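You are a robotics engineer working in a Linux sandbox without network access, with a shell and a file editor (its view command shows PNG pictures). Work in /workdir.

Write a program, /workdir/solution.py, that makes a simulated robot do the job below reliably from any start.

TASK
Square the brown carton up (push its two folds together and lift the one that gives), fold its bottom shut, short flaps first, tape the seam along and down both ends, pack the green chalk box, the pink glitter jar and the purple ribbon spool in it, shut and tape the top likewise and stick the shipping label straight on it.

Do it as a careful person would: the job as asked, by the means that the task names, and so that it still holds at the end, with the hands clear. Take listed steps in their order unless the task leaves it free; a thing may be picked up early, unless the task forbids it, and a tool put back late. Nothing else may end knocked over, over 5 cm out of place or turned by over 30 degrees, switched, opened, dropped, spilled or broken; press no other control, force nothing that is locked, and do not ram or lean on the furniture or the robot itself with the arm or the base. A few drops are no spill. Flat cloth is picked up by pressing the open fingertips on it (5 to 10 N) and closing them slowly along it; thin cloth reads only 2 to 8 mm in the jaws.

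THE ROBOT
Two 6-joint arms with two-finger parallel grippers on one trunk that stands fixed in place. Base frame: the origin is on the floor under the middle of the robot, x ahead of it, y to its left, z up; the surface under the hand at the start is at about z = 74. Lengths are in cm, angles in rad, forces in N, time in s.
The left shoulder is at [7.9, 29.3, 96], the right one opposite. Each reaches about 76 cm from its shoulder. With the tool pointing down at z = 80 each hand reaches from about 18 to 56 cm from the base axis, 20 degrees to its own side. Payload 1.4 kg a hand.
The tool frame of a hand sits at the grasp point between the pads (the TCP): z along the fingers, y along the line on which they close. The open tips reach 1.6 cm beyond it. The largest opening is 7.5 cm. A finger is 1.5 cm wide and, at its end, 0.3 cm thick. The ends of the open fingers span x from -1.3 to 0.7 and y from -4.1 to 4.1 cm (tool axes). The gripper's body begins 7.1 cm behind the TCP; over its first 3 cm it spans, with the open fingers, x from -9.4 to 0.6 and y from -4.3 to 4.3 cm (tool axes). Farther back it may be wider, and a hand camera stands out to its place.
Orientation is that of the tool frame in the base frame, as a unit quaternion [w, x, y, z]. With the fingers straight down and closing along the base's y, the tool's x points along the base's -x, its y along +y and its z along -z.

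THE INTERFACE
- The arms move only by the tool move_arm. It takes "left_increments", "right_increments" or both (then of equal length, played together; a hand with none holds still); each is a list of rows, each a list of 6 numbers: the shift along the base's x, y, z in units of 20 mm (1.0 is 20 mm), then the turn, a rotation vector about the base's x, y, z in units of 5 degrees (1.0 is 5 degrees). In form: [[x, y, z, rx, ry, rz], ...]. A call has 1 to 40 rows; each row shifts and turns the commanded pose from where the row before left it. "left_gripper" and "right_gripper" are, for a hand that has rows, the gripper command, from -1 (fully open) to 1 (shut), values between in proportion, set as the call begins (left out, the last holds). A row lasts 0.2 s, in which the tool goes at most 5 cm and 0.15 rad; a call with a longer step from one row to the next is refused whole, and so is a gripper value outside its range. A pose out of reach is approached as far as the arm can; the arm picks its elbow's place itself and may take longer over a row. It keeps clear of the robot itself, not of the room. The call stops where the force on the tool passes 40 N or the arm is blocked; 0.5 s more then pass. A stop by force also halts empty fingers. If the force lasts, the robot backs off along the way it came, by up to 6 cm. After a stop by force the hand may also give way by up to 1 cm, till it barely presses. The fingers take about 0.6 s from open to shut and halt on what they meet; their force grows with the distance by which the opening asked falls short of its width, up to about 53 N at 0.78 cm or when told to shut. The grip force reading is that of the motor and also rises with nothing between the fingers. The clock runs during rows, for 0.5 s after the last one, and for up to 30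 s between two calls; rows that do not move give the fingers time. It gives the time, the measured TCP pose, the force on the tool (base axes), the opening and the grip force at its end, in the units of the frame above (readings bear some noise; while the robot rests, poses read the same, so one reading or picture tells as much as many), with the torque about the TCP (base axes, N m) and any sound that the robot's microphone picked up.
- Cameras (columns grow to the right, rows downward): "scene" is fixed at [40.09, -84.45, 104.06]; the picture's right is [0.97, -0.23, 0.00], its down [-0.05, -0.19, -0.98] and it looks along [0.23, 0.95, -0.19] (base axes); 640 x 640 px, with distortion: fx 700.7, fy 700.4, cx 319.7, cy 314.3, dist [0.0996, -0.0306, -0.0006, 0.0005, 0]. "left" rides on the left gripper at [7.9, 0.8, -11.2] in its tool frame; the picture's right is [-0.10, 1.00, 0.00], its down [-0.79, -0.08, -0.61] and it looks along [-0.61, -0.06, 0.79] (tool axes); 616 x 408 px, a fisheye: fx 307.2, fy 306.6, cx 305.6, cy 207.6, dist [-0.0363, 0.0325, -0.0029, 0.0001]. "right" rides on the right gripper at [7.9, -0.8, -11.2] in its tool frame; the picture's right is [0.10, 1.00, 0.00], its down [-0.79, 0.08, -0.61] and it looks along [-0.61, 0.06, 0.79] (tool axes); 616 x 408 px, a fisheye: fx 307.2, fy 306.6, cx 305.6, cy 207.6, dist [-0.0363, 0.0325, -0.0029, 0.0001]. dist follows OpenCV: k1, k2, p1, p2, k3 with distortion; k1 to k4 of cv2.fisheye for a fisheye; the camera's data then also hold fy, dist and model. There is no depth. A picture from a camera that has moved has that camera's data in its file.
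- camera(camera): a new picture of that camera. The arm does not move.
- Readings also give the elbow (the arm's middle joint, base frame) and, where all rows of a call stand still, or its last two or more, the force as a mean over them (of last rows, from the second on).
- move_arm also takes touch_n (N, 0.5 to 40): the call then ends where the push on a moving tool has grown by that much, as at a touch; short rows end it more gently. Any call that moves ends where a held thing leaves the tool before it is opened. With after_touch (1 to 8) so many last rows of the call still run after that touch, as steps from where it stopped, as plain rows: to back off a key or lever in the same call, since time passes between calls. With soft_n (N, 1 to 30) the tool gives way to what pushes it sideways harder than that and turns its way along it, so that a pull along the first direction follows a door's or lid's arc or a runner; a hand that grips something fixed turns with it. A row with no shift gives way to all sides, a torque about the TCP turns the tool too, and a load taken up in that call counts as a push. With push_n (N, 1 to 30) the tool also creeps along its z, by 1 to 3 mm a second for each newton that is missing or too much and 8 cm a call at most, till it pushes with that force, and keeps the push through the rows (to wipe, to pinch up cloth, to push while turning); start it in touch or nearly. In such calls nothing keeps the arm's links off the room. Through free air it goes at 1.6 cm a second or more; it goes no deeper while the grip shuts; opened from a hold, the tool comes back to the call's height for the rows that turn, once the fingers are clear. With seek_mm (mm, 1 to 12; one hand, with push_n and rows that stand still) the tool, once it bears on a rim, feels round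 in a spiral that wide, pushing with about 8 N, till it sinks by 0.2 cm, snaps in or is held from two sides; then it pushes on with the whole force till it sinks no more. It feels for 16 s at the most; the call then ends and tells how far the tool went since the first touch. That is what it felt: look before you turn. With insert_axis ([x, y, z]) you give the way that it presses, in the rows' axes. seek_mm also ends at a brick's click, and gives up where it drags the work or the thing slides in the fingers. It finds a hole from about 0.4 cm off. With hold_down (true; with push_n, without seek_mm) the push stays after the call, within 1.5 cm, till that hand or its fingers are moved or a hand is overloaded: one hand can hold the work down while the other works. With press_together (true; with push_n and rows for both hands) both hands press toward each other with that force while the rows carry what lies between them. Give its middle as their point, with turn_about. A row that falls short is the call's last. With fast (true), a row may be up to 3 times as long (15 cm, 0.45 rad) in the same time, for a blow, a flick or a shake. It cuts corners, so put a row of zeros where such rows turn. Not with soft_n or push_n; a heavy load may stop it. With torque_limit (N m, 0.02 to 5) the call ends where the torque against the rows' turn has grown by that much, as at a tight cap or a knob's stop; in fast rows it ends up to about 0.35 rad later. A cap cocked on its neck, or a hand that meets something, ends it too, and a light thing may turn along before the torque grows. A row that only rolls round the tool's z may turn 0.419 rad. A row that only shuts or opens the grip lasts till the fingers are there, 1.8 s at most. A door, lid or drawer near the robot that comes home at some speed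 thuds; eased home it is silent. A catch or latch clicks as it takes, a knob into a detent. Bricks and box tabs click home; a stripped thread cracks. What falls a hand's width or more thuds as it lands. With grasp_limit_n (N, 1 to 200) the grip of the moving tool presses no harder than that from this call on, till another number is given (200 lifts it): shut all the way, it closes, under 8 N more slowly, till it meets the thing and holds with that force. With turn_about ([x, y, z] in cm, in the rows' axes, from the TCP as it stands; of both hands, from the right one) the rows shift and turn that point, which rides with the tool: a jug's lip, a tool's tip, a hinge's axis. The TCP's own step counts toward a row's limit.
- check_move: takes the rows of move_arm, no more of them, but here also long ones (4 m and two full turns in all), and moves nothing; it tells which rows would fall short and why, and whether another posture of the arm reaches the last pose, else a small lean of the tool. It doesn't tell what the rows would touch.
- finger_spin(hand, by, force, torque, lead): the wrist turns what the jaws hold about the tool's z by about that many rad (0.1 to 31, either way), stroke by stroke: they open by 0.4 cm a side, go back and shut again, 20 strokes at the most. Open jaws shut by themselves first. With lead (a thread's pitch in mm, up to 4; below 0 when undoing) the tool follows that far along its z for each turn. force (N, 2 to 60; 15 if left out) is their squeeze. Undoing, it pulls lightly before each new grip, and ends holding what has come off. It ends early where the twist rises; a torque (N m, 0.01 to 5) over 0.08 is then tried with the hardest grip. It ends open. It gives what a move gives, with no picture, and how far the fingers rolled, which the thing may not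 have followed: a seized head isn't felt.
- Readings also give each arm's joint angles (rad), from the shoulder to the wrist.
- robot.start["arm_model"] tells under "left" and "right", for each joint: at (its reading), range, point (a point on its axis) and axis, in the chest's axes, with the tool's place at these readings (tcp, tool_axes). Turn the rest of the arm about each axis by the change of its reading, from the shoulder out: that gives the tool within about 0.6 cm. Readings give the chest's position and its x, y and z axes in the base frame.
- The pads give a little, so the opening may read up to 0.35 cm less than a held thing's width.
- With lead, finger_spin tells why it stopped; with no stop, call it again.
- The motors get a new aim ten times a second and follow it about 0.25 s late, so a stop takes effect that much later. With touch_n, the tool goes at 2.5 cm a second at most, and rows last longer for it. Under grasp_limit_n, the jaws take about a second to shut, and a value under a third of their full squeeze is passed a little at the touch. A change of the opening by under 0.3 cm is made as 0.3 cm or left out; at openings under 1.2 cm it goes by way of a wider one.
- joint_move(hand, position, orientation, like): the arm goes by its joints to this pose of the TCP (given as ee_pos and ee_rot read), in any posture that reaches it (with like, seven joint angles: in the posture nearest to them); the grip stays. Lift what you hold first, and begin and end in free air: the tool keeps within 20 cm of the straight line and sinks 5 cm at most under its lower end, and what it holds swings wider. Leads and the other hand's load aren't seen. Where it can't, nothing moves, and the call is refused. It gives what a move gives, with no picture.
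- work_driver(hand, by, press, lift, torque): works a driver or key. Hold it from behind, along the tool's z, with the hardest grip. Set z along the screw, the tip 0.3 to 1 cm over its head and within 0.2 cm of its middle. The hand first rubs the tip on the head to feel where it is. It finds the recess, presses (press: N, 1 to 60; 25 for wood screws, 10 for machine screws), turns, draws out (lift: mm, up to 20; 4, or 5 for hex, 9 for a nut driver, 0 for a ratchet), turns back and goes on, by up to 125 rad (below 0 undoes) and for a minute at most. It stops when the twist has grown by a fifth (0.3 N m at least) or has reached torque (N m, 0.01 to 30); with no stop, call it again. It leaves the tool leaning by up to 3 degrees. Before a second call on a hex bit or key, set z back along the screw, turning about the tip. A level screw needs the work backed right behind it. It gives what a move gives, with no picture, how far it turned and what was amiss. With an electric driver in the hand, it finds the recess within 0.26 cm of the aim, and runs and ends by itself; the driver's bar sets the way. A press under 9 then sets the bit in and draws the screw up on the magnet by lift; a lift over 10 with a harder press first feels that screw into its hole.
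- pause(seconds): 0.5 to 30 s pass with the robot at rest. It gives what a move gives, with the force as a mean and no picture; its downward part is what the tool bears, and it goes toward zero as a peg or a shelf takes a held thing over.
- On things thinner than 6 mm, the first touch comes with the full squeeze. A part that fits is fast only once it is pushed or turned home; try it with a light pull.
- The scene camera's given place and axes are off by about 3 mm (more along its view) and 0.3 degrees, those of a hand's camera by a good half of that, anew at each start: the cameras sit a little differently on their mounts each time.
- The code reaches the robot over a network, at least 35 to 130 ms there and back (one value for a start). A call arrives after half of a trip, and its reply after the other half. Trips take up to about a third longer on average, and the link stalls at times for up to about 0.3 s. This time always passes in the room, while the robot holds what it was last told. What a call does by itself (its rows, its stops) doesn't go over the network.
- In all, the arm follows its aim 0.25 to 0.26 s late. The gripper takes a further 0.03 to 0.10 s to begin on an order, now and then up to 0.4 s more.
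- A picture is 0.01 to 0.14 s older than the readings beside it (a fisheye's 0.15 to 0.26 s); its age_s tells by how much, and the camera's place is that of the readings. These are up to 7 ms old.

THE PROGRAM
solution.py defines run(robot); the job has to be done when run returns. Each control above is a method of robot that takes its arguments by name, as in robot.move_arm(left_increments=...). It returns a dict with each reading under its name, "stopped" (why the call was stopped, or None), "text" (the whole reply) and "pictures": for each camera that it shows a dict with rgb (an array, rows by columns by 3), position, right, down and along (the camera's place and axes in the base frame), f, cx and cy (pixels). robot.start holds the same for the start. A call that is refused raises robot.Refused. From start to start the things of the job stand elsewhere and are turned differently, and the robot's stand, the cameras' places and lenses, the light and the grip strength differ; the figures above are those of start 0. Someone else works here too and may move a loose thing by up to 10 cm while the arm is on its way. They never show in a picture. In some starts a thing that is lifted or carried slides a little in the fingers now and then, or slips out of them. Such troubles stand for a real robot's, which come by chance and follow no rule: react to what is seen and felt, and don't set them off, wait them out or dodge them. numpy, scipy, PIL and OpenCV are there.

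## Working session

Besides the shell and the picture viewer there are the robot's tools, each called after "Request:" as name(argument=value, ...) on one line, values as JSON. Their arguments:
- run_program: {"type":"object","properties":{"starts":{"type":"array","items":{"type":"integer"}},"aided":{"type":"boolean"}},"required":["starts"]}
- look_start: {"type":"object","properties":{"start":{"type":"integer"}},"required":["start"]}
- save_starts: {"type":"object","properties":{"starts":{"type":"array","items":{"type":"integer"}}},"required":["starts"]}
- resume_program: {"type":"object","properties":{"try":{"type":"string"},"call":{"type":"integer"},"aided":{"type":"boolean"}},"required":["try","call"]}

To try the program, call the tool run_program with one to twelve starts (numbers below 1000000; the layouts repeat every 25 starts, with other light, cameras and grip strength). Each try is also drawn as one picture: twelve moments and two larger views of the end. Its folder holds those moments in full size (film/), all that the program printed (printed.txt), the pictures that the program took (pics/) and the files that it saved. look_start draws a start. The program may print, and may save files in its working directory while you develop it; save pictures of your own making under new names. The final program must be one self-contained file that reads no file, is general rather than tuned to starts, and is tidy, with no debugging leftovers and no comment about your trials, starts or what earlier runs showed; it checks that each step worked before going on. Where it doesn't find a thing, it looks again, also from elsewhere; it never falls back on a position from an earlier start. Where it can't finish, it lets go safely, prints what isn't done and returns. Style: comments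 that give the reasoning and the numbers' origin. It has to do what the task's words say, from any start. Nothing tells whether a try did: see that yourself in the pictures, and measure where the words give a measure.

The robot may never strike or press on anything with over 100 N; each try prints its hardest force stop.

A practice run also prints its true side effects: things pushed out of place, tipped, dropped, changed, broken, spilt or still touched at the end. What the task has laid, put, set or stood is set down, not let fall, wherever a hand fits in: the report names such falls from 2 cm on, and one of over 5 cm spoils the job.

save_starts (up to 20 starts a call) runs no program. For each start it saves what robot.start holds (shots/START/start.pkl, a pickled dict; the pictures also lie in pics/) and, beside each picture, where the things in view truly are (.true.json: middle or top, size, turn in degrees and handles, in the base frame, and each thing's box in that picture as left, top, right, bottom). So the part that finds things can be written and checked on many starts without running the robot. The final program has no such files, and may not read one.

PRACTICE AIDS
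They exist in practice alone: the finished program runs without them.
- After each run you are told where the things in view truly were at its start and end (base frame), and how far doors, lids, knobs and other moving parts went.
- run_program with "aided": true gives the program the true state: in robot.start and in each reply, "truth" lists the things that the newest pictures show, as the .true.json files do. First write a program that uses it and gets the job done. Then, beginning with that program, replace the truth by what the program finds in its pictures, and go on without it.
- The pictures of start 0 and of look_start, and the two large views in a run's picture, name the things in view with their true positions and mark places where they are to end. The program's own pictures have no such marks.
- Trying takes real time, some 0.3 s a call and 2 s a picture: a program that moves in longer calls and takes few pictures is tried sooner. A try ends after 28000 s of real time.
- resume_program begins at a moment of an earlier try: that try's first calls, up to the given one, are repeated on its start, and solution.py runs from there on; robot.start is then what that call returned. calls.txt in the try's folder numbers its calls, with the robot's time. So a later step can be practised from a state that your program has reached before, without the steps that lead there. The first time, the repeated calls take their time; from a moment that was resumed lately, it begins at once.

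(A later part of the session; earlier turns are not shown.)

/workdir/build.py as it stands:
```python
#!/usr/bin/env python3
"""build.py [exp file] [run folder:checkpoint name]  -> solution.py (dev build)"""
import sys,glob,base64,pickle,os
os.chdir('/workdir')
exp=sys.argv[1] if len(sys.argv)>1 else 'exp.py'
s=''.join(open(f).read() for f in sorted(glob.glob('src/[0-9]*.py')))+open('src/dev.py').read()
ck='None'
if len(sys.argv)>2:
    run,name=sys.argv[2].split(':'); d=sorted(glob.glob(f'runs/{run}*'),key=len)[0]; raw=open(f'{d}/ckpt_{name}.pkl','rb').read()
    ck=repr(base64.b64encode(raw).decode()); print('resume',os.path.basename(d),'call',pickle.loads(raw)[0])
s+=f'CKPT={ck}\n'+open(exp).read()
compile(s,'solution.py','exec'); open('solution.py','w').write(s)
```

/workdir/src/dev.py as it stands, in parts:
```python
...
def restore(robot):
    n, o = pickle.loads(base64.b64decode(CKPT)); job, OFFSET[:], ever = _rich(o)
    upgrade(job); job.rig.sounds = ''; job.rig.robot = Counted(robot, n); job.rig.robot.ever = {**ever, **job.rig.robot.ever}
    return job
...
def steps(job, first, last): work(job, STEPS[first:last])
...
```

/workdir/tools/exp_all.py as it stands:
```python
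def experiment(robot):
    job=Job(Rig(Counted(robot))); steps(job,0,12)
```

Request:
resume_program(try="110_start153", call=294, aided=true)

```text
start 153: the program ran to its end; ended at 694 s after 39 calls; force stops 0; side effects: none; picture: runs/111_start153/film.png
truly, at the start (base frame, cm): brown carton middle [41.6, -13.3, 74.2], turned -56.0 degrees; green chalk box middle [45.4, 30.8, 75.2], turned 19.0 degrees; brown carton inside top [37.9, -15.9, 81.3], turned -56.0 degrees; pink glitter jar middle [52.0, 6.7, 75.8], turned -33.0 degrees; purple ribbon spool middle [39.3, 5.1, 75.4], turned -56.0 degrees; shipping label middle [60.6, 17.9, 81.5], turned -83.0 degrees; brown carton left bottom flap middle [33.1, -15.5, 74.8], turned to 0.0 degrees (shut 90.0, open 0.0); brown carton front bottom flap middle [34.5, -18.2, 74.2], turned to 0.0 degrees (shut 90.0, open 0.0); brown carton left wall middle [39.9, -10.9, 74.8], turned to 2.0 degrees (shut 90.0, open 0.0); brown carton back bottom flap middle [42.4, -29.8, 75.1], turned to 0.0 degrees (shut 90.0, open 0.0); brown carton left top flap middle [46.7, -6.2, 74.8], turned to 0.0 degrees (shut 90.0, open 0.0); brown carton front top flap middle [48.7, -8.5, 74.2], turned to 0.0 degrees (shut 90.0, open 0.0); brown carton back wall middle [49.5, -24.9, 75.1], turned to 178.0 degrees (shut 90.0, open 0.0); brown carton right bottom flap middle [44.4, -32.0, 74.4], turned to -0.0 degrees (shut 90.0, open 0.0); brown carton right wall middle [51.2, -27.4, 74.4], turned to 2.0 degrees (shut 90.0, open 0.0); brown carton back top flap middle [56.6, -20.0, 75.1], turned to 0.0 degrees (shut 90.0, open 0.0)
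truly, at the end (base frame, cm): brown carton middle [50.6, -6.0, 79.2], turned -39.0 degrees; green chalk box middle [45.4, 30.8, 75.2], turned 19.0 degrees; pink glitter jar middle [32.8, 23.9, 75.8], turned -32.0 degrees; purple ribbon spool middle [32.3, 33.1, 75.4], turned -16.0 degrees; shipping label middle [60.6, 17.9, 81.5], turned -83.0 degrees; brown carton left top flap middle [38.3, -5.3, 87.5], turned to 0.3 degrees (shut 90.0, open 0.0); brown carton back top flap middle [41.9, -17.4, 87.9], turned to 0.0 degrees (shut 90.0, open 0.0); brown carton left wall middle [38.3, -5.3, 79.2], turned to 88.3 degrees (shut 90.0, open 0.0); brown carton right top flap middle [54.1, -18.1, 87.5], turned to 0.0 degrees (shut 90.0, open 0.0); brown carton back wall middle [41.9, -17.4, 79.2], turned to 91.7 degrees (shut 90.0, open 0.0); brown carton front top flap middle [50.5, -6.0, 87.9], turned to 0.6 degrees (shut 90.0, open 0.0); brown carton left bottom flap middle [41.1, -7.5, 74.6], turned to 89.9 degrees (shut 90.0, open 0.0); brown carton right wall middle [54.1, -18.1, 79.2], turned to 88.3 degrees (shut 90.0, open 0.0); brown carton back bottom flap middle [44.1, -14.6, 74.2], turned to 90.0 degrees (shut 90.0, open 0.0); brown carton front bottom flap middle [48.3, -8.8, 74.2], turned to 90.2 degrees (shut 90.0, open 0.0); label feeder middle [63.9, 18.4, 77.7], turned -83.0 degrees
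truly, parts that move: brown carton left bottom flap turns from 90 (shut) to 0 (open) degrees: 0 at the start, 0 to 146.2 on the way, 89.9 at the end; brown carton front bottom flap turns from 90 (shut) to 0 (open) degrees: 0 at the start, -1.5 to 90.3 on the way, 90.2 at the end; brown carton left wall turns from 90 (shut) to 0 (open) degrees: 2 at the start, 2 to 135 on the way, 88.3 at the end; brown carton back bottom flap turns from 90 (shut) to 0 (open) degrees: 0 at the start, -15.9 to 90.3 on the way, 90 at the end; brown carton left top flap turns from 90 (shut) to 0 (open) degrees: 0 at the start, 0 to 0.5 on the way, 0.3 at the end; brown carton front top flap turns from 90 (shut) to 0 (open) degrees: 0 at the start, 0 to 3.2 on the way, 0.6 at the end; brown carton back wall turns from 90 (shut) to 0 (open) degrees: 178 at the start, 45 to 178 on the way, 91.7 at the end; brown carton right bottom flap turns from 90 (shut) to 0 (open) degrees: -0 at the start, -0.1 to 142.5 on the way, 89.9 at the end
The carton is packed, taped and labelled.
```

```bash
cd /workdir; cut -c1-170 runs/111_start153/log.txt | grep -E 'SEE|TROUBLE|!!|ERR|CKPT'; cat > exp.py <<'EOF'
def experiment(robot):
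    job=restore(robot); steps(job,9,12)
EOF
./build.py exp.py 110_start158:9
```

```text
  #303 SEE 49.9 -7.2 140.7 S sh -3 (90 90 90 90) q 0.92 | err -0.5 0.5 0.0 4 wall 88.3 B 90,90,90,90 T 0,0,1,-
  #318 SEE 48.7 -10.4 135.4 L sh -1 (0 0 10 0) q 0.91 | err 0.1 0.0 0.0 1 wall 88.3 B 90,90,90,90 T 0,0,1,0
  #333 SEE 46.4 -12.4 139.5 S sh 3 (0 0 0 5) q 0.92 | err 0.2 0.6 -0.1 2 wall 88.3 B 90,-,90,90 T 0,0,1,0
CKPT 7 333 693.6
resume 110_start158 call 512
```

Request:
resume_program(try="110_start158", call=512, aided=true)

```text
start 158: the program ran to its end; ended at 1346 s after 165 calls; force stops 0; side effects: none; picture: runs/112_start158/film.png
truly, at the start (base frame, cm): brown carton middle [47.0, -15.0, 74.2], turned -90.0 degrees; green chalk box middle [43.2, 24.5, 75.2], turned 86.0 degrees; brown carton inside top [42.5, -15.0, 81.3], turned -90.0 degrees; pink glitter jar middle [36.2, 15.4, 75.8], turned -156.0 degrees; purple ribbon spool middle [64.9, 1.5, 75.4], turned -24.0 degrees; shipping label middle [58.8, 12.5, 81.5], turned -90.0 degrees; brown carton front bottom flap middle [38.4, -15.0, 74.2], turned to 0.0 degrees (shut 90.0, open 0.0); brown carton back bottom flap middle [38.4, -29.0, 75.1], turned to 0.0 degrees (shut 90.0, open 0.0); brown carton left bottom flap middle [38.8, -12.0, 74.8], turned to 0.0 degrees (shut 90.0, open 0.0); brown carton right bottom flap middle [38.8, -32.0, 74.4], turned to -0.0 degrees (shut 90.0, open 0.0); brown carton left wall middle [47.0, -12.0, 74.8], turned to 2.0 degrees (shut 90.0, open 0.0); brown carton back wall middle [47.0, -29.0, 75.1], turned to 178.0 degrees (shut 90.0, open 0.0); brown carton right wall middle [47.0, -32.0, 74.4], turned to 2.0 degrees (shut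 90.0, open 0.0); brown carton left top flap middle [55.2, -12.0, 74.8], turned to 0.0 degrees (shut 90.0, open 0.0); brown carton front top flap middle [55.6, -15.0, 74.2], turned to 0.0 degrees (shut 90.0, open 0.0); brown carton back top flap middle [55.6, -29.0, 75.1], turned to 0.0 degrees (shut 90.0, open 0.0)
truly, at the end (base frame, cm): brown carton middle [56.1, -6.3, 79.2], turned -43.0 degrees; shipping label middle [49.2, -13.3, 84.5], turned -132.0 degrees; blue tape gun middle [51.3, -55.5, 76.9], turned 10.0 degrees; brown carton back wall middle [46.2, -16.6, 79.2], turned to 89.5 degrees (shut 90.0, open 0.0)
truly, parts that move: brown carton front bottom flap turns from 90 (shut) to 0 (open) degrees: 0 at the start, -1.5 to 90.3 on the way, 89.9 at the end; brown carton back bottom flap turns from 90 (shut) to 0 (open) degrees: 0 at the start, -17.5 to 90.3 on the way, 90 at the end; brown carton left bottom flap turns from 90 (shut) to 0 (open) degrees: 0 at the start, 0 to 145 on the way, 89.7 at the end; brown carton right bottom flap turns from 90 (shut) to 0 (open) degrees: -0 at the start, -0 to 138.8 on the way, 89.7 at the end; brown carton left wall turns from 90 (shut) to 0 (open) degrees: 2 at the start, 2 to 134.4 on the way, 90.5 at the end; brown carton back wall turns from 90 (shut) to 0 (open) degrees: 178 at the start, 45.6 to 178 on the way, 89.5 at the end; brown carton right wall turns from 90 (shut) to 0 (open) degrees: 2 at the start, 2 to 134.4 on the way, 90.5 at the end; brown carton left top flap turns from 90 (shut) to 0 (open) degrees: 0 at the start, 0 to 130.3 on the way, 89.8 at the end
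The carton is packed, taped and labelled.
```

```bash
cd /workdir; cut -c1-170 runs/112_start158/log.txt | grep -E 'SEE|TROUBLE|!!|ERR|CKPT'; cp tools/exp_all.py exp.py; ./build.py
```

```text
  #521 SEE 51.9 -11.8 134.8 S sh -1 (90 90 40 40) q 0.95 | err 0.0 0.2 -0.1 2 wall 90.5 B -,-,-,90 T 86,86,38,41
  #602 SEE 52.0 -12.0 136.5 S sh -2 (90 90 90 90) q 0.88 | err 0.4 0.2 -0.1 0 wall 90.5 B -,-,-,90 T 90,90,90,90
CKPT 10 602 1211.1
  #649 SEE 51.9 -12.0 134.8 S sh -3 (90 90 90 90) q 0.84 | err 0.3 0.1 -0.1 2 wall 90.5 B -,-,-,90 T 90,90,90,90
CKPT 11 649 1300.0
CKPT 12 677 1346.0
```

Request:
run_program(starts=[175,177,178,180,181,182,183,184,188,193,196,198], aided=true)

```text
start 175: the program ran to its end; ended at 1298 s after 654 calls; force stops 0; side effects: none; picture: runs/113_start175/film.png
truly, at the start (base frame, cm): green chalk box middle [38.4, 12.1, 75.2], turned -21.0 degrees; brown carton inside top [55.8, -5.4, 81.3], turned -179.0 degrees; pink glitter jar middle [42.3, 25.2, 75.8], turned -174.0 degrees; purple ribbon spool middle [49.7, 12.1, 75.4], turned 71.0 degrees; shipping label middle [58.8, 17.5, 81.5], turned -90.0 degrees; brown carton right wall middle [38.9, -10.3, 74.4], turned to 2.0 degrees (shut 90.0, open 0.0); brown carton back wall middle [41.9, -10.2, 75.1], turned to 178.0 degrees (shut 90.0, open 0.0); brown carton right top flap middle [39.1, -18.5, 74.4], turned to -0.0 degrees (shut 90.0, open 0.0); brown carton right bottom flap middle [38.7, -2.0, 74.4], turned to -0.0 degrees (shut 90.0, open 0.0); brown carton back top flap middle [42.1, -18.8, 75.1], turned to 0.0 degrees (shut 90.0, open 0.0); brown carton back bottom flap middle [41.7, -1.6, 75.1], turned to 0.0 degrees (shut 90.0, open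 0.0); brown carton front top flap middle [56.1, -18.5, 74.2], turned to 0.0 degrees (shut 90.0, open 0.0); brown carton front bottom flap middle [55.7, -1.2, 74.2], turned to 0.0 degrees (shut 90.0, open 0.0); brown carton left wall middle [58.9, -9.8, 74.8], turned to 2.0 degrees (shut 90.0, open 0.0); brown carton left top flap middle [59.1, -18.0, 74.8], turned to 0.0 degrees (shut 90.0, open 0.0); brown carton left bottom flap middle [58.7, -1.5, 74.8], turned to 0.0 degrees (shut 90.0, open 0.0)
truly, at the end (base frame, cm): brown carton middle [55.1, -11.8, 79.2], turned -46.0 degrees; shipping label middle [47.7, -18.7, 84.5], turned -136.0 degrees; blue tape gun middle [51.2, -50.7, 76.9], turned 9.0 degrees; brown carton back wall middle [44.9, -21.9, 79.2], turned to 90.5 degrees (shut 90.0, open 0.0); brown carton back top flap middle [47.5, -19.4, 84.3], turned to 90.2 degrees (shut 90.0, open 0.0)
truly, parts that move: brown carton right wall turns from 90 (shut) to 0 (open) degrees: 2 at the start, 2 to 135 on the way, 89.5 at the end; brown carton back wall turns from 90 (shut) to 0 (open) degrees: 178 at the start, 45 to 178 on the way, 90.5 at the end; brown carton right top flap turns from 90 (shut) to 0 (open) degrees: -0 at the start, -1 to 147.6 on the way, 89.9 at the end; brown carton right bottom flap turns from 90 (shut) to 0 (open) degrees: -0 at the start, -0 to 143.1 on the way, 89.7 at the end; brown carton back top flap turns from 90 (shut) to 0 (open) degrees: 0 at the start, -1.5 to 90.3 on the way, 90.2 at the end; brown carton back bottom flap turns from 90 (shut) to 0 (open) degrees: 0 at the start, -13.1 to 90.3 on the way, 90 at the end; brown carton front top flap turns from 90 (shut) to 0 (open) degrees: 0 at the start, 0 to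 90.3 on the way, 90.2 at the end; brown carton front bottom flap turns from 90 (shut) to 0 (open) degrees: 0 at the start, -1.5 to 90.3 on the way, 90 at the end
The carton is packed, taped and labelled.

start 177: the program ran to its end; ended at 1342 s after 682 calls; force stops 0; side effects: none; picture: runs/113_start177/film.png
truly, at the start (base frame, cm): brown carton middle [49.3, -11.9, 74.2], turned -75.0 degrees; green chalk box middle [66.6, 2.2, 75.2], turned -16.0 degrees; brown carton inside top [45.0, -13.0, 81.3], turned -75.0 degrees; pink glitter jar middle [49.8, 10.0, 75.8], turned 68.0 degrees; purple ribbon spool middle [52.7, 22.7, 75.4], turned -170.0 degrees; shipping label middle [67.0, 14.9, 81.5], turned -87.0 degrees; brown carton left bottom flap middle [40.6, -11.1, 74.8], turned to 0.0 degrees (shut 90.0, open 0.0); brown carton front bottom flap middle [41.0, -14.1, 74.2], turned to 0.0 degrees (shut 90.0, open 0.0); brown carton left wall middle [48.5, -8.9, 74.8], turned to 2.0 degrees (shut 90.0, open 0.0); brown carton back bottom flap middle [44.7, -27.6, 75.1], turned to 0.0 degrees (shut 90.0, open 0.0); brown carton right bottom flap middle [45.9, -30.4, 74.4], turned to -0.0 degrees (shut 90.0, open 0.0); brown carton left top flap middle [56.5, -6.8, 74.8], turned to 0.0 degrees (shut 90.0, open 0.0); brown carton back wall middle [53.0, -25.3, 75.1], turned to 178.0 degrees (shut 90.0, open 0.0); brown carton front top flap middle [57.7, -9.6, 74.2], turned to 0.0 degrees (shut 90.0, open 0.0); brown carton right wall middle [53.8, -28.3, 74.4], turned to 2.0 degrees (shut 90.0, open 0.0); brown carton back top flap middle [61.4, -23.1, 75.1], turned to 0.0 degrees (shut 90.0, open 0.0)
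truly, at the end (base frame, cm): brown carton middle [56.3, -9.7, 79.2], turned -44.0 degrees; shipping label middle [49.1, -17.5, 84.5], turned -134.0 degrees; brown carton back wall middle [46.4, -20.1, 79.2], turned to 90.3 degrees (shut 90.0, open 0.0); brown carton back top flap middle [48.9, -17.6, 84.3], turned to 90.1 degrees (shut 90.0, open 0.0)
truly, parts that move: brown carton left bottom flap turns from 90 (shut) to 0 (open) degrees: 0 at the start, -0.9 to 145.5 on the way, 89.7 at the end; brown carton front bottom flap turns from 90 (shut) to 0 (open) degrees: 0 at the start, -1.7 to 90.3 on the way, 90 at the end; brown carton left wall turns from 90 (shut) to 0 (open) degrees: 2 at the start, 2 to 135 on the way, 89.7 at the end; brown carton back bottom flap turns from 90 (shut) to 0 (open) degrees: 0 at the start, -11.4 to 90 on the way, 90 at the end; brown carton right bottom flap turns from 90 (shut) to 0 (open) degrees: -0 at the start, -0 to 139.1 on the way, 89.7 at the end; brown carton left top flap turns from 90 (shut) to 0 (open) degrees: 0 at the start, 0 to 146.3 on the way, 89.9 at the end; brown carton back wall turns from 90 (shut) to 0 (open) degrees: 178 at the start, 45 to 178 on the way, 90.3 at the end; brown carton front top flap turns from 90 (shut) to 0 (open) degrees: 0 at the start, 0 to 90.3 on the way, 90.2 at the end
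The carton is packed, taped and labelled.

start 178: the program ran to its end; ended at 1294 s after 617 calls; force stops 0; side effects: none; picture: runs/113_start178/film.png
truly, at the start (base frame, cm): brown carton middle [41.6, -13.3, 74.2], turned -56.0 degrees; green chalk box middle [45.4, 30.8, 75.2], turned 19.0 degrees; brown carton inside top [37.9, -15.9, 81.3], turned -56.0 degrees; pink glitter jar middle [52.0, 6.7, 75.8], turned -33.0 degrees; purple ribbon spool middle [39.3, 5.1, 75.4], turned -56.0 degrees; shipping label middle [60.6, 17.9, 81.5], turned -83.0 degrees; brown carton left bottom flap middle [33.1, -15.5, 74.8], turned to 0.0 degrees (shut 90.0, open 0.0); brown carton front bottom flap middle [34.5, -18.2, 74.2], turned to 0.0 degrees (shut 90.0, open 0.0); brown carton left wall middle [39.9, -10.9, 74.8], turned to 2.0 degrees (shut 90.0, open 0.0); brown carton back bottom flap middle [42.4, -29.8, 75.1], turned to 0.0 degrees (shut 90.0, open 0.0); brown carton back wall middle [49.5, -24.9, 75.1], turned to 178.0 degrees (shut 90.0, open 0.0); brown carton right bottom flap middle [44.4, -32.0, 74.4], turned to -0.0 degrees (shut 90.0, open 0.0); brown carton left top flap middle [46.7, -6.2, 74.8], turned to 0.0 degrees (shut 90.0, open 0.0); brown carton front top flap middle [48.7, -8.5, 74.2], turned to 0.0 degrees (shut 90.0, open 0.0); brown carton right wall middle [51.2, -27.4, 74.4], turned to 2.0 degrees (shut 90.0, open 0.0); brown carton back top flap middle [56.6, -20.0, 75.1], turned to 0.0 degrees (shut 90.0, open 0.0)
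truly, at the end (base frame, cm): brown carton middle [54.0, -7.8, 79.2], turned -44.0 degrees; shipping label middle [46.8, -15.1, 84.5], turned -134.0 degrees; blue tape gun middle [53.8, -50.7, 76.9], turned 31.0 degrees; brown carton back wall middle [44.4, -18.5, 79.2], turned to 92.2 degrees (shut 90.0, open 0.0); brown carton back top flap middle [46.9, -15.9, 84.3], turned to 90.1 degrees (shut 90.0, open 0.0)
truly, parts that move: brown carton left bottom flap turns from 90 (shut) to 0 (open) degrees: 0 at the start, 0 to 147 on the way, 89.7 at the end; brown carton front bottom flap turns from 90 (shut) to 0 (open) degrees: 0 at the start, -1.8 to 90.3 on the way, 90.1 at the end; brown carton left wall turns from 90 (shut) to 0 (open) degrees: 2 at the start, 2 to 135 on the way, 87.8 at the end; brown carton back bottom flap turns from 90 (shut) to 0 (open) degrees: 0 at the start, -12 to 90.3 on the way, 90 at the end; brown carton back wall turns from 90 (shut) to 0 (open) degrees: 178 at the start, 45 to 178 on the way, 92.2 at the end; brown carton right bottom flap turns from 90 (shut) to 0 (open) degrees: -0 at the start, -0.1 to 149.6 on the way, 89.7 at the end; brown carton left top flap turns from 90 (shut) to 0 (open) degrees: 0 at the start, 0 to 146 on the way, 89.8 at the end; brown carton front top flap turns from 90 (shut) to 0 (open) degrees: 0 at the start, 0 to 90.1 on the way, 90 at the end
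The carton is packed, taped and labelled.

start 180: the program ran to its end; ended at 1430 s after 695 calls; force stops 0; side effects: none; picture: runs/113_start180/film.png
truly, at the start (base frame, cm): brown carton middle [47.5, -24.0, 74.2], turned -59.0 degrees; green chalk box middle [44.2, 6.1, 75.2], turned -108.0 degrees; brown carton inside top [43.7, -26.3, 81.3], turned -59.0 degrees; pink glitter jar middle [60.5, 11.6, 75.8], turned -144.0 degrees; purple ribbon spool middle [59.3, -3.6, 75.4], turned -135.0 degrees; shipping label middle [70.4, 0.3, 81.5], turned -68.0 degrees; brown carton left bottom flap middle [38.9, -25.7, 74.8], turned to 0.0 degrees (shut 90.0, open 0.0); brown carton front bottom flap middle [40.1, -28.4, 74.2], turned to 0.0 degrees (shut 90.0, open 0.0); brown carton left wall middle [46.0, -21.4, 74.8], turned to 2.0 degrees (shut 90.0, open 0.0); brown carton back bottom flap middle [47.3, -40.4, 75.1], turned to 0.0 degrees (shut 90.0, open 0.0); brown carton right bottom flap middle [49.2, -42.8, 74.4], turned to -0.0 degrees (shut 90.0, open 0.0); brown carton back wall middle [54.7, -36.0, 75.1], turned to 178.0 degrees (shut 90.0, open 0.0); brown carton left top flap middle [53.0, -17.2, 74.8], turned to 0.0 degrees (shut 90.0, open 0.0); brown carton right wall middle [56.3, -38.6, 74.4], turned to 2.0 degrees (shut 90.0, open 0.0); brown carton front top flap middle [54.9, -19.6, 74.2], turned to 0.0 degrees (shut 90.0, open 0.0); brown carton back top flap middle [62.1, -31.6, 75.1], turned to 0.0 degrees (shut 90.0, open 0.0)
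truly, at the end (base frame, cm): brown carton middle [55.3, -12.6, 79.2], turned -42.0 degrees; shipping label middle [48.1, -20.6, 84.5], turned -134.0 degrees; brown carton back wall middle [45.8, -23.4, 79.2], turned to 91.0 degrees (shut 90.0, open 0.0); blue tape gun middle [58.7, -59.0, 76.9], turned 23.0 degrees; brown carton back top flap middle [48.2, -20.7, 84.3], turned to 90.1 degrees (shut 90.0, open 0.0); brown carton right top flap middle [55.4, -22.5, 83.9], turned to 89.9 degrees (shut 90.0, open 0.0); brown carton back bottom flap middle [48.2, -20.7, 74.2], turned to 90.0 degrees (shut 90.0, open 0.0)
truly, parts that move: brown carton left bottom flap turns from 90 (shut) to 0 (open) degrees: 0 at the start, -0.6 to 146.1 on the way, 89.7 at the end; brown carton front bottom flap turns from 90 (shut) to 0 (open) degrees: 0 at the start, -1.5 to 90.3 on the way, 90 at the end; brown carton left wall turns from 90 (shut) to 0 (open) degrees: 2 at the start, 2 to 135 on the way, 89 at the end; brown carton back bottom flap turns from 90 (shut) to 0 (open) degrees: 0 at the start, -18.8 to 90.3 on the way, 90 at the end; brown carton right bottom flap turns from 90 (shut) to 0 (open) degrees: -0 at the start, -0 to 144.5 on the way, 89.7 at the end; brown carton back wall turns from 90 (shut) to 0 (open) degrees: 178 at the start, 45 to 178 on the way, 91 at the end; brown carton left top flap turns from 90 (shut) to 0 (open) degrees: 0 at the start, 0 to 146.1 on the way, 89.9 at the end; brown carton right wall turns from 90 (shut) to 0 (open) degrees: 2 at the start, 2 to 135 on the way, 89 at the end
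The carton is packed, taped and labelled.

start 181: the program ran to its end; ended at 1369 s after 697 calls; force stops 0; side effects: none; picture: runs/113_start181/film.png
truly, at the start (base frame, cm): brown carton middle [46.2, -15.0, 74.2], turned -60.0 degrees; green chalk box middle [31.3, 0.6, 75.2], turned -85.0 degrees; brown carton inside top [42.4, -17.3, 81.3], turned -60.0 degrees; pink glitter jar middle [44.8, 2.6, 75.8], turned -121.0 degrees; purple ribbon spool middle [38.6, 14.2, 75.4], turned -69.0 degrees; shipping label middle [48.5, 21.2, 81.5], turned -107.0 degrees; brown carton left bottom flap middle [37.6, -16.6, 74.8], turned to 0.0 degrees (shut 90.0, open 0.0); brown carton front bottom flap middle [38.8, -19.4, 74.2], turned to 0.0 degrees (shut 90.0, open 0.0); brown carton left wall middle [44.7, -12.4, 74.8], turned to 2.0 degrees (shut 90.0, open 0.0); label feeder middle [51.7, 20.2, 77.7], turned -107.0 degrees; brown carton back bottom flap middle [45.9, -31.4, 75.1], turned to 0.0 degrees (shut 90.0, open 0.0); brown carton left top flap middle [51.8, -8.2, 74.8], turned to 0.0 degrees (shut 90.0, open 0.0); brown carton right bottom flap middle [47.8, -33.8, 74.4], turned to -0.0 degrees (shut 90.0, open 0.0); brown carton front top flap middle [53.7, -10.6, 74.2], turned to 0.0 degrees (shut 90.0, open 0.0); brown carton back wall middle [53.3, -27.1, 75.1], turned to 178.0 degrees (shut 90.0, open 0.0); brown carton right wall middle [54.9, -29.7, 74.4], turned to 2.0 degrees (shut 90.0, open 0.0)
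truly, at the end (base frame, cm): brown carton middle [56.3, -8.0, 79.2], turned -47.0 degrees; shipping label middle [49.2, -15.1, 84.5], turned -134.0 degrees; blue tape gun middle [49.2, -50.8, 76.9], turned 23.0 degrees; brown carton back wall middle [46.0, -18.1, 79.2], turned to 91.0 degrees (shut 90.0, open 0.0); brown carton back top flap middle [48.6, -15.6, 84.3], turned to 90.1 degrees (shut 90.0, open 0.0)
truly, parts that move: brown carton left bottom flap turns from 90 (shut) to 0 (open) degrees: 0 at the start, 0 to 145.5 on the way, 89.7 at the end; brown carton front bottom flap turns from 90 (shut) to 0 (open) degrees: 0 at the start, -2 to 90.4 on the way, 90 at the end; brown carton left wall turns from 90 (shut) to 0 (open) degrees: 2 at the start, 2 to 135 on the way, 89 at the end; brown carton back bottom flap turns from 90 (shut) to 0 (open) degrees: 0 at the start, -10.9 to 90.1 on the way, 90 at the end; brown carton left top flap turns from 90 (shut) to 0 (open) degrees: 0 at the start, 0 to 145.7 on the way, 89.8 at the end; brown carton right bottom flap turns from 90 (shut) to 0 (open) degrees: -0 at the start, -0 to 143.3 on the way, 89.7 at the end; brown carton front top flap turns from 90 (shut) to 0 (open) degrees: 0 at the start, 0 to 89.8 on the way, 89.7 at the end; brown carton back wall turns from 90 (shut) to 0 (open) degrees: 178 at the start, 45 to 178 on the way, 91 at the end
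The carton is packed, taped and labelled.

start 182: the program ran to its end; ended at 1436 s after 710 calls; force stops 0; side effects: none; picture: runs/113_start182/film.png
truly, at the start (base frame, cm): brown carton middle [48.0, -12.6, 74.2], turned -67.0 degrees; green chalk box middle [42.2, 16.0, 75.2], turned 45.0 degrees; brown carton inside top [43.9, -14.3, 81.3], turned -67.0 degrees; pink glitter jar middle [42.6, 3.4, 75.8], turned 72.0 degrees; purple ribbon spool middle [55.1, 34.9, 75.4], turned -176.0 degrees; shipping label middle [62.6, 18.6, 81.5], turned -54.0 degrees; brown carton left bottom flap middle [39.3, -13.0, 74.8], turned to 0.0 degrees (shut 90.0, open 0.0); brown carton front bottom flap middle [40.1, -15.9, 74.2], turned to 0.0 degrees (shut 90.0, open 0.0); brown carton left wall middle [46.9, -9.8, 74.8], turned to 2.0 degrees (shut 90.0, open 0.0); brown carton back bottom flap middle [45.4, -28.9, 75.1], turned to 0.0 degrees (shut 90.0, open 0.0); brown carton left top flap middle [54.5, -6.7, 74.8], turned to 0.0 degrees (shut 90.0, open 0.0); brown carton front top flap middle [56.0, -9.3, 74.2], turned to 0.0 degrees (shut 90.0, open 0.0); brown carton back wall middle [53.4, -25.5, 75.1], turned to 178.0 degrees (shut 90.0, open 0.0); brown carton right bottom flap middle [47.0, -31.5, 74.4], turned to -0.0 degrees (shut 90.0, open 0.0); brown carton right wall middle [54.6, -28.3, 74.4], turned to 2.0 degrees (shut 90.0, open 0.0); brown carton back top flap middle [61.4, -22.2, 75.1], turned to 0.0 degrees (shut 90.0, open 0.0)
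truly, at the end (base frame, cm): brown carton middle [54.6, -10.0, 79.2], turned -44.0 degrees; shipping label middle [47.3, -17.5, 84.5], turned -135.0 degrees; brown carton back wall middle [44.7, -20.3, 79.2], turned to 90.7 degrees (shut 90.0, open 0.0); brown carton back top flap middle [47.2, -17.8, 84.3], turned to 90.1 degrees (shut 90.0, open 0.0); brown carton right top flap middle [54.3, -19.8, 83.9], turned to 89.9 degrees (shut 90.0, open 0.0)
truly, parts that move: brown carton left bottom flap turns from 90 (shut) to 0 (open) degrees: 0 at the start, 0 to 146.3 on the way, 89.7 at the end; brown carton front bottom flap turns from 90 (shut) to 0 (open) degrees: 0 at the start, -1.5 to 90.3 on the way, 90 at the end; brown carton left wall turns from 90 (shut) to 0 (open) degrees: 2 at the start, 2 to 135 on the way, 89.3 at the end; brown carton back bottom flap turns from 90 (shut) to 0 (open) degrees: 0 at the start, -11.7 to 90.3 on the way, 90 at the end; brown carton left top flap turns from 90 (shut) to 0 (open) degrees: 0 at the start, 0 to 146.3 on the way, 89.9 at the end; brown carton front top flap turns from 90 (shut) to 0 (open) degrees: 0 at the start, 0 to 90.3 on the way, 90.3 at the end; brown carton back wall turns from 90 (shut) to 0 (open) degrees: 178 at the start, 45 to 178 on the way, 90.7 at the end; brown carton right bottom flap turns from 90 (shut) to 0 (open) degrees: -0 at the start, -0.1 to 143.2 on the way, 89.7 at the end
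Could not pack it: the ribbon spool is out of reach
The carton is packed, taped and labelled.

start 183: the program ran to its end; ended at 1251 s after 636 calls; force stops 0; side effects: none; picture: runs/113_start183/film.png
truly, at the start (base frame, cm): green chalk box middle [43.2, 24.5, 75.2], turned 86.0 degrees; brown carton inside top [42.5, -15.0, 81.3], turned -90.0 degrees; pink glitter jar middle [36.2, 15.4, 75.8], turned -156.0 degrees; purple ribbon spool middle [64.9, 1.5, 75.4], turned -24.0 degrees; shipping label middle [58.8, 12.5, 81.5], turned -90.0 degrees; brown carton left bottom flap middle [38.8, -12.0, 74.8], turned to 0.0 degrees (shut 90.0, open 0.0); brown carton front bottom flap middle [38.4, -15.0, 74.2], turned to 0.0 degrees (shut 90.0, open 0.0); brown carton back bottom flap middle [38.4, -29.0, 75.1], turned to 0.0 degrees (shut 90.0, open 0.0); brown carton left wall middle [47.0, -12.0, 74.8], turned to 2.0 degrees (shut 90.0, open 0.0); brown carton right bottom flap middle [38.8, -32.0, 74.4], turned to -0.0 degrees (shut 90.0, open 0.0); brown carton back wall middle [47.0, -29.0, 75.1], turned to 178.0 degrees (shut 90.0, open 0.0); brown carton right wall middle [47.0, -32.0, 74.4], turned to 2.0 degrees (shut 90.0, open 0.0); brown carton left top flap middle [55.2, -12.0, 74.8], turned to 0.0 degrees (shut 90.0, open 0.0); brown carton front top flap middle [55.6, -15.0, 74.2], turned to 0.0 degrees (shut 90.0, open 0.0); label feeder middle [62.1, 12.5, 77.7], turned -90.0 degrees; brown carton back top flap middle [55.6, -29.0, 75.1], turned to 0.0 degrees (shut 90.0, open 0.0)
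truly, at the end (base frame, cm): brown carton middle [54.1, -8.1, 79.2], turned -44.0 degrees; shipping label middle [46.8, -15.6, 84.5], turned -134.0 degrees; blue tape gun middle [51.3, -55.4, 76.9], turned 10.0 degrees; brown carton back wall middle [44.2, -18.6, 79.2], turned to 90.6 degrees (shut 90.0, open 0.0); brown carton back top flap middle [46.6, -16.0, 84.3], turned to 90.1 degrees (shut 90.0, open 0.0)
truly, parts that move: brown carton left bottom flap turns from 90 (shut) to 0 (open) degrees: 0 at the start, 0 to 146.2 on the way, 89.7 at the end; brown carton front bottom flap turns from 90 (shut) to 0 (open) degrees: 0 at the start, -2.1 to 90.3 on the way, 90 at the end; brown carton back bottom flap turns from 90 (shut) to 0 (open) degrees: 0 at the start, -21.9 to 90.3 on the way, 90 at the end; brown carton left wall turns from 90 (shut) to 0 (open) degrees: 2 at the start, 2 to 135 on the way, 89.4 at the end; brown carton right bottom flap turns from 90 (shut) to 0 (open) degrees: -0 at the start, -0 to 143.1 on the way, 89.7 at the end; brown carton back wall turns from 90 (shut) to 0 (open) degrees: 178 at the start, 45 to 178 on the way, 90.6 at the end; brown carton right wall turns from 90 (shut) to 0 (open) degrees: 2 at the start, 2 to 135 on the way, 89.4 at the end; brown carton left top flap turns from 90 (shut) to 0 (open) degrees: 0 at the start, 0 to 145.2 on the way, 89.8 at the end
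The carton is packed, taped and labelled.

start 184: the program ran to its end; ended at 1413 s after 697 calls; force stops 0; side effects: none; picture: runs/113_start184/film.png
truly, at the start (base frame, cm): brown carton middle [50.5, -19.1, 74.2], turned -76.0 degrees; green chalk box middle [48.4, -1.4, 75.2], turned -62.0 degrees; brown carton inside top [46.2, -20.2, 81.3], turned -76.0 degrees; pink glitter jar middle [51.3, 19.7, 75.8], turned 153.0 degrees; purple ribbon spool middle [51.3, 10.7, 75.4], turned 125.0 degrees; shipping label middle [69.1, 12.0, 81.5], turned -67.0 degrees; brown carton left bottom flap middle [41.8, -18.2, 74.8], turned to 0.0 degrees (shut 90.0, open 0.0); brown carton front bottom flap middle [42.1, -21.2, 74.2], turned to 0.0 degrees (shut 90.0, open 0.0); brown carton left wall middle [49.8, -16.2, 74.8], turned to 2.0 degrees (shut 90.0, open 0.0); brown carton back bottom flap middle [45.6, -34.8, 75.1], turned to 0.0 degrees (shut 90.0, open 0.0); brown carton right bottom flap middle [46.7, -37.6, 74.4], turned to -0.0 degrees (shut 90.0, open 0.0); brown carton left top flap middle [57.8, -14.2, 74.8], turned to 0.0 degrees (shut 90.0, open 0.0); brown carton back wall middle [53.9, -32.7, 75.1], turned to 178.0 degrees (shut 90.0, open 0.0); brown carton front top flap middle [58.9, -17.0, 74.2], turned to 0.0 degrees (shut 90.0, open 0.0); brown carton right wall middle [54.7, -35.6, 74.4], turned to 2.0 degrees (shut 90.0, open 0.0); brown carton back top flap middle [62.3, -30.5, 75.1], turned to 0.0 degrees (shut 90.0, open 0.0)
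truly, at the end (base frame, cm): brown carton middle [55.5, -9.4, 79.2], turned -45.0 degrees; shipping label middle [48.0, -17.0, 84.5], turned -135.0 degrees; brown carton back wall middle [45.6, -19.7, 79.2], turned to 91.0 degrees (shut 90.0, open 0.0); brown carton back top flap middle [48.1, -17.2, 84.3], turned to 90.1 degrees (shut 90.0, open 0.0)
truly, parts that move: brown carton left bottom flap turns from 90 (shut) to 0 (open) degrees: 0 at the start, 0 to 146.7 on the way, 89.7 at the end; brown carton front bottom flap turns from 90 (shut) to 0 (open) degrees: 0 at the start, -1.6 to 90.4 on the way, 90 at the end; brown carton left wall turns from 90 (shut) to 0 (open) degrees: 2 at the start, 2 to 135 on the way, 89 at the end; brown carton back bottom flap turns from 90 (shut) to 0 (open) degrees: 0 at the start, -12.2 to 90.3 on the way, 90 at the end; brown carton right bottom flap turns from 90 (shut) to 0 (open) degrees: -0 at the start, -0 to 145.2 on the way, 89.7 at the end; brown carton left top flap turns from 90 (shut) to 0 (open) degrees: 0 at the start, 0 to 146.4 on the way, 89.9 at the end; brown carton back wall turns from 90 (shut) to 0 (open) degrees: 178 at the start, 45 to 178 on the way, 91 at the end; brown carton front top flap turns from 90 (shut) to 0 (open) degrees: 0 at the start, 0 to 90.3 on the way, 90.2 at the end
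Could not put the gun back: stopped in row 7 (right hand): the held thing left the tool; the commanded pose is now the measured one
The carton is packed, taped and labelled.

start 188: the program ran to its end; ended at 1339 s after 666 calls; force stops 0; side effects: none; picture: runs/113_start188/film.png
truly, at the start (base frame, cm): brown carton middle [49.2, -5.8, 74.2], turned -96.0 degrees; green chalk box middle [39.5, 16.3, 75.2], turned -33.0 degrees; brown carton inside top [44.7, -5.3, 81.3], turned -96.0 degrees; pink glitter jar middle [52.9, 12.9, 75.8], turned 92.0 degrees; purple ribbon spool middle [38.4, 30.0, 75.4], turned -95.0 degrees; shipping label middle [56.2, 27.0, 81.5], turned -70.0 degrees; brown carton back bottom flap middle [39.2, -18.8, 75.1], turned to 0.0 degrees (shut 90.0, open 0.0); brown carton front bottom flap middle [40.6, -4.9, 74.2], turned to 0.0 degrees (shut 90.0, open 0.0); brown carton left bottom flap middle [41.3, -1.9, 74.8], turned to 0.0 degrees (shut 90.0, open 0.0); brown carton right bottom flap middle [39.2, -21.8, 74.4], turned to -0.0 degrees (shut 90.0, open 0.0); brown carton back wall middle [47.7, -19.7, 75.1], turned to 178.0 degrees (shut 90.0, open 0.0); brown carton left wall middle [49.5, -2.8, 74.8], turned to 2.0 degrees (shut 90.0, open 0.0); label feeder middle [59.3, 28.1, 77.7], turned -70.0 degrees; brown carton back top flap middle [56.3, -20.6, 75.1], turned to 0.0 degrees (shut 90.0, open 0.0); brown carton left top flap middle [57.7, -3.6, 74.8], turned to 0.0 degrees (shut 90.0, open 0.0); brown carton front top flap middle [57.8, -6.7, 74.2], turned to 0.0 degrees (shut 90.0, open 0.0)
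truly, at the end (base frame, cm): brown carton middle [56.7, -10.6, 79.2], turned -46.0 degrees; shipping label middle [49.5, -18.1, 84.5], turned -138.0 degrees; blue tape gun middle [50.8, -45.4, 76.9], turned -9.0 degrees; brown carton back wall middle [46.9, -21.1, 79.2], turned to 92.5 degrees (shut 90.0, open 0.0); brown carton back top flap middle [49.4, -18.6, 84.3], turned to 90.1 degrees (shut 90.0, open 0.0)
truly, parts that move: brown carton back bottom flap turns from 90 (shut) to 0 (open) degrees: 0 at the start, -12.3 to 90.3 on the way, 90 at the end; brown carton front bottom flap turns from 90 (shut) to 0 (open) degrees: 0 at the start, -2 to 90.3 on the way, 90 at the end; brown carton left bottom flap turns from 90 (shut) to 0 (open) degrees: 0 at the start, 0 to 148 on the way, 89.7 at the end; brown carton right bottom flap turns from 90 (shut) to 0 (open) degrees: -0 at the start, -0 to 148.8 on the way, 89.7 at the end; brown carton back wall turns from 90 (shut) to 0 (open) degrees: 178 at the start, 45 to 178 on the way, 92.5 at the end; brown carton left wall turns from 90 (shut) to 0 (open) degrees: 2 at the start, 2 to 135 on the way, 87.5 at the end; brown carton back top flap turns from 90 (shut) to 0 (open) degrees: 0 at the start, -1.5 to 90.3 on the way, 90.1 at the end; brown carton left top flap turns from 90 (shut) to 0 (open) degrees: 0 at the start, 0 to 146 on the way, 89.9 at the end
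The carton is packed, taped and labelled.

start 193: the program ran to its end; ended at 1329 s after 696 calls; force stops 0; side effects: none; picture: runs/113_start193/film.png
truly, at the start (base frame, cm): brown carton middle [50.0, -14.8, 74.2], turned -56.0 degrees; green chalk box middle [47.0, 19.1, 75.2], turned -120.0 degrees; brown carton inside top [46.3, -17.2, 81.3], turned -56.0 degrees; pink glitter jar middle [34.8, -3.1, 75.8], turned 104.0 degrees; purple ribbon spool middle [47.0, 3.3, 75.4], turned -156.0 degrees; shipping label middle [58.4, 5.6, 81.5], turned -64.0 degrees; brown carton left bottom flap middle [41.5, -16.8, 74.8], turned to 0.0 degrees (shut 90.0, open 0.0); brown carton front bottom flap middle [42.9, -19.6, 74.2], turned to 0.0 degrees (shut 90.0, open 0.0); brown carton left wall middle [48.4, -12.3, 74.8], turned to 2.0 degrees (shut 90.0, open 0.0); brown carton back bottom flap middle [50.7, -31.2, 75.1], turned to 0.0 degrees (shut 90.0, open 0.0); brown carton left top flap middle [55.2, -7.7, 74.8], turned to 0.0 degrees (shut 90.0, open 0.0); brown carton right bottom flap middle [52.7, -33.5, 74.4], turned to -0.0 degrees (shut 90.0, open 0.0); brown carton back wall middle [57.8, -26.4, 75.1], turned to 178.0 degrees (shut 90.0, open 0.0); brown carton front top flap middle [57.2, -9.9, 74.2], turned to 0.0 degrees (shut 90.0, open 0.0); brown carton right wall middle [59.5, -28.9, 74.4], turned to 2.0 degrees (shut 90.0, open 0.0); brown carton back top flap middle [65.0, -21.6, 75.1], turned to 0.0 degrees (shut 90.0, open 0.0)
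truly, at the end (base frame, cm): brown carton middle [55.9, -13.0, 79.2], turned -42.0 degrees; shipping label middle [49.0, -20.5, 84.5], turned -133.0 degrees; blue tape gun middle [56.2, -61.9, 76.9], turned 17.0 degrees; brown carton back wall middle [46.4, -23.8, 79.2], turned to 90.9 degrees (shut 90.0, open 0.0); brown carton back top flap middle [48.8, -21.1, 84.3], turned to 90.1 degrees (shut 90.0, open 0.0); brown carton right top flap middle [56.1, -22.8, 83.9], turned to 89.8 degrees (shut 90.0, open 0.0)
truly, parts that move: brown carton left bottom flap turns from 90 (shut) to 0 (open) degrees: 0 at the start, 0 to 146.2 on the way, 89.7 at the end; brown carton front bottom flap turns from 90 (shut) to 0 (open) degrees: 0 at the start, -2.8 to 90.4 on the way, 90 at the end; brown carton left wall turns from 90 (shut) to 0 (open) degrees: 2 at the start, 2 to 135 on the way, 89.1 at the end; brown carton back bottom flap turns from 90 (shut) to 0 (open) degrees: 0 at the start, -30.4 to 90.2 on the way, 90 at the end; brown carton left top flap turns from 90 (shut) to 0 (open) degrees: 0 at the start, 0 to 145.2 on the way, 89.8 at the end; brown carton right bottom flap turns from 90 (shut) to 0 (open) degrees: -0 at the start, -0.1 to 144 on the way, 89.7 at the end; brown carton back wall turns from 90 (shut) to 0 (open) degrees: 178 at the start, 45 to 178 on the way, 90.9 at the end; brown carton front top flap turns from 90 (shut) to 0 (open) degrees: 0 at the start, 0 to 90.2 on the way, 90.1 at the end
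The carton is packed, taped and labelled.

start 196: the program ran to its end; ended at 1302 s after 663 calls; force stops 0; side effects: none; picture: runs/113_start196/film.png
truly, at the start (base frame, cm): brown carton middle [49.4, -13.1, 74.2], turned -99.0 degrees; green chalk box middle [36.9, 4.6, 75.2], turned 36.0 degrees; brown carton inside top [45.0, -12.4, 81.3], turned -99.0 degrees; pink glitter jar middle [32.5, -6.3, 75.8], turned 153.0 degrees; purple ribbon spool middle [51.0, 6.9, 75.4], turned -62.0 degrees; shipping label middle [64.7, 2.7, 81.5], turned -64.0 degrees; brown carton left bottom flap middle [41.7, -8.8, 74.8], turned to 0.0 degrees (shut 90.0, open 0.0); brown carton front bottom flap middle [40.9, -11.7, 74.2], turned to 0.0 degrees (shut 90.0, open 0.0); brown carton back bottom flap middle [38.7, -25.5, 75.1], turned to 0.0 degrees (shut 90.0, open 0.0); brown carton right bottom flap middle [38.6, -28.6, 74.4], turned to -0.0 degrees (shut 90.0, open 0.0); brown carton left wall middle [49.9, -10.1, 74.8], turned to 2.0 degrees (shut 90.0, open 0.0); brown carton back wall middle [47.2, -26.9, 75.1], turned to 178.0 degrees (shut 90.0, open 0.0); brown carton right wall middle [46.8, -29.9, 74.4], turned to 2.0 degrees (shut 90.0, open 0.0); brown carton left top flap middle [58.0, -11.4, 74.8], turned to 0.0 degrees (shut 90.0, open 0.0); brown carton front top flap middle [57.9, -14.4, 74.2], turned to 0.0 degrees (shut 90.0, open 0.0); brown carton back top flap middle [55.8, -28.2, 75.1], turned to 0.0 degrees (shut 90.0, open 0.0)
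truly, at the end (base frame, cm): brown carton middle [55.9, -12.9, 79.2], turned -46.0 degrees; shipping label middle [48.3, -19.7, 84.5], turned -136.0 degrees; blue tape gun middle [55.0, -48.5, 76.9], turned 7.0 degrees; brown carton back wall middle [46.0, -23.2, 79.2], turned to 92.3 degrees (shut 90.0, open 0.0); brown carton back top flap middle [48.5, -20.8, 84.3], turned to 90.2 degrees (shut 90.0, open 0.0); brown carton right top flap middle [55.4, -22.9, 83.9], turned to 89.9 degrees (shut 90.0, open 0.0)
truly, parts that move: brown carton left bottom flap turns from 90 (shut) to 0 (open) degrees: 0 at the start, 0 to 147.9 on the way, 89.7 at the end; brown carton front bottom flap turns from 90 (shut) to 0 (open) degrees: 0 at the start, -1.6 to 90.3 on the way, 90 at the end; brown carton back bottom flap turns from 90 (shut) to 0 (open) degrees: 0 at the start, -15.6 to 90.3 on the way, 90 at the end; brown carton right bottom flap turns from 90 (shut) to 0 (open) degrees: -0 at the start, -0 to 147.3 on the way, 89.7 at the end; brown carton left wall turns from 90 (shut) to 0 (open) degrees: 2 at the start, 2 to 135 on the way, 87.7 at the end; brown carton back wall turns from 90 (shut) to 0 (open) degrees: 178 at the start, 45 to 178 on the way, 92.3 at the end; brown carton right wall turns from 90 (shut) to 0 (open) degrees: 2 at the start, 2 to 135 on the way, 87.7 at the end; brown carton left top flap turns from 90 (shut) to 0 (open) degrees: 0 at the start, 0 to 144.2 on the way, 89.9 at the end
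The carton is packed, taped and labelled.

start 198: the program ran to its end; ended at 1295 s after 659 calls; force stops 0; side effects: none; picture: runs/113_start198/film.png
truly, at the start (base frame, cm): brown carton middle [45.6, -12.9, 74.2], turned -94.0 degrees; green chalk box middle [35.9, 13.0, 75.2], turned -142.0 degrees; brown carton inside top [41.2, -12.6, 81.3], turned -94.0 degrees; pink glitter jar middle [51.5, 18.4, 75.8], turned -58.0 degrees; purple ribbon spool middle [57.9, -0.1, 75.4], turned 105.0 degrees; shipping label middle [62.3, 17.5, 81.5], turned -102.0 degrees; brown carton left bottom flap middle [37.6, -9.3, 74.8], turned to 0.0 degrees (shut 90.0, open 0.0); brown carton front bottom flap middle [37.0, -12.3, 74.2], turned to 0.0 degrees (shut 90.0, open 0.0); brown carton back bottom flap middle [36.0, -26.2, 75.1], turned to 0.0 degrees (shut 90.0, open 0.0); brown carton left wall middle [45.8, -9.9, 74.8], turned to 2.0 degrees (shut 90.0, open 0.0); brown carton right bottom flap middle [36.2, -29.3, 74.4], turned to -0.0 degrees (shut 90.0, open 0.0); brown carton back wall middle [44.6, -26.8, 75.1], turned to 178.0 degrees (shut 90.0, open 0.0); brown carton left top flap middle [54.0, -10.5, 74.8], turned to 0.0 degrees (shut 90.0, open 0.0); brown carton front top flap middle [54.2, -13.5, 74.2], turned to 0.0 degrees (shut 90.0, open 0.0); brown carton back top flap middle [53.2, -27.5, 75.1], turned to 0.0 degrees (shut 90.0, open 0.0)
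truly, at the end (base frame, cm): brown carton middle [54.1, -9.6, 79.2], turned -46.0 degrees; shipping label middle [46.6, -17.1, 84.5], turned -137.0 degrees; blue tape gun middle [51.7, -51.3, 76.9], turned 32.0 degrees; brown carton back wall middle [43.8, -19.6, 79.2], turned to 90.6 degrees (shut 90.0, open 0.0); brown carton back top flap middle [46.4, -17.1, 84.3], turned to 90.1 degrees (shut 90.0, open 0.0)
truly, parts that move: brown carton left bottom flap turns from 90 (shut) to 0 (open) degrees: 0 at the start, 0 to 147.6 on the way, 89.7 at the end; brown carton front bottom flap turns from 90 (shut) to 0 (open) degrees: 0 at the start, -1.5 to 90.3 on the way, 90 at the end; brown carton back bottom flap turns from 90 (shut) to 0 (open) degrees: 0 at the start, -16 to 90.3 on the way, 90 at the end; brown carton left wall turns from 90 (shut) to 0 (open) degrees: 2 at the start, 2 to 135 on the way, 89.4 at the end; brown carton right bottom flap turns from 90 (shut) to 0 (open) degrees: -0 at the start, -0 to 140.3 on the way, 89.7 at the end; brown carton back wall turns from 90 (shut) to 0 (open) degrees: 178 at the start, 45 to 178 on the way, 90.6 at the end; brown carton left top flap turns from 90 (shut) to 0 (open) degrees: 0 at the start, 0 to 147.8 on the way, 89.8 at the end; brown carton front top flap turns from 90 (shut) to 0 (open) degrees: 0 at the start, 0 to 89.7 on the way, 89.6 at the end
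The carton is packed, taped and labelled.
```

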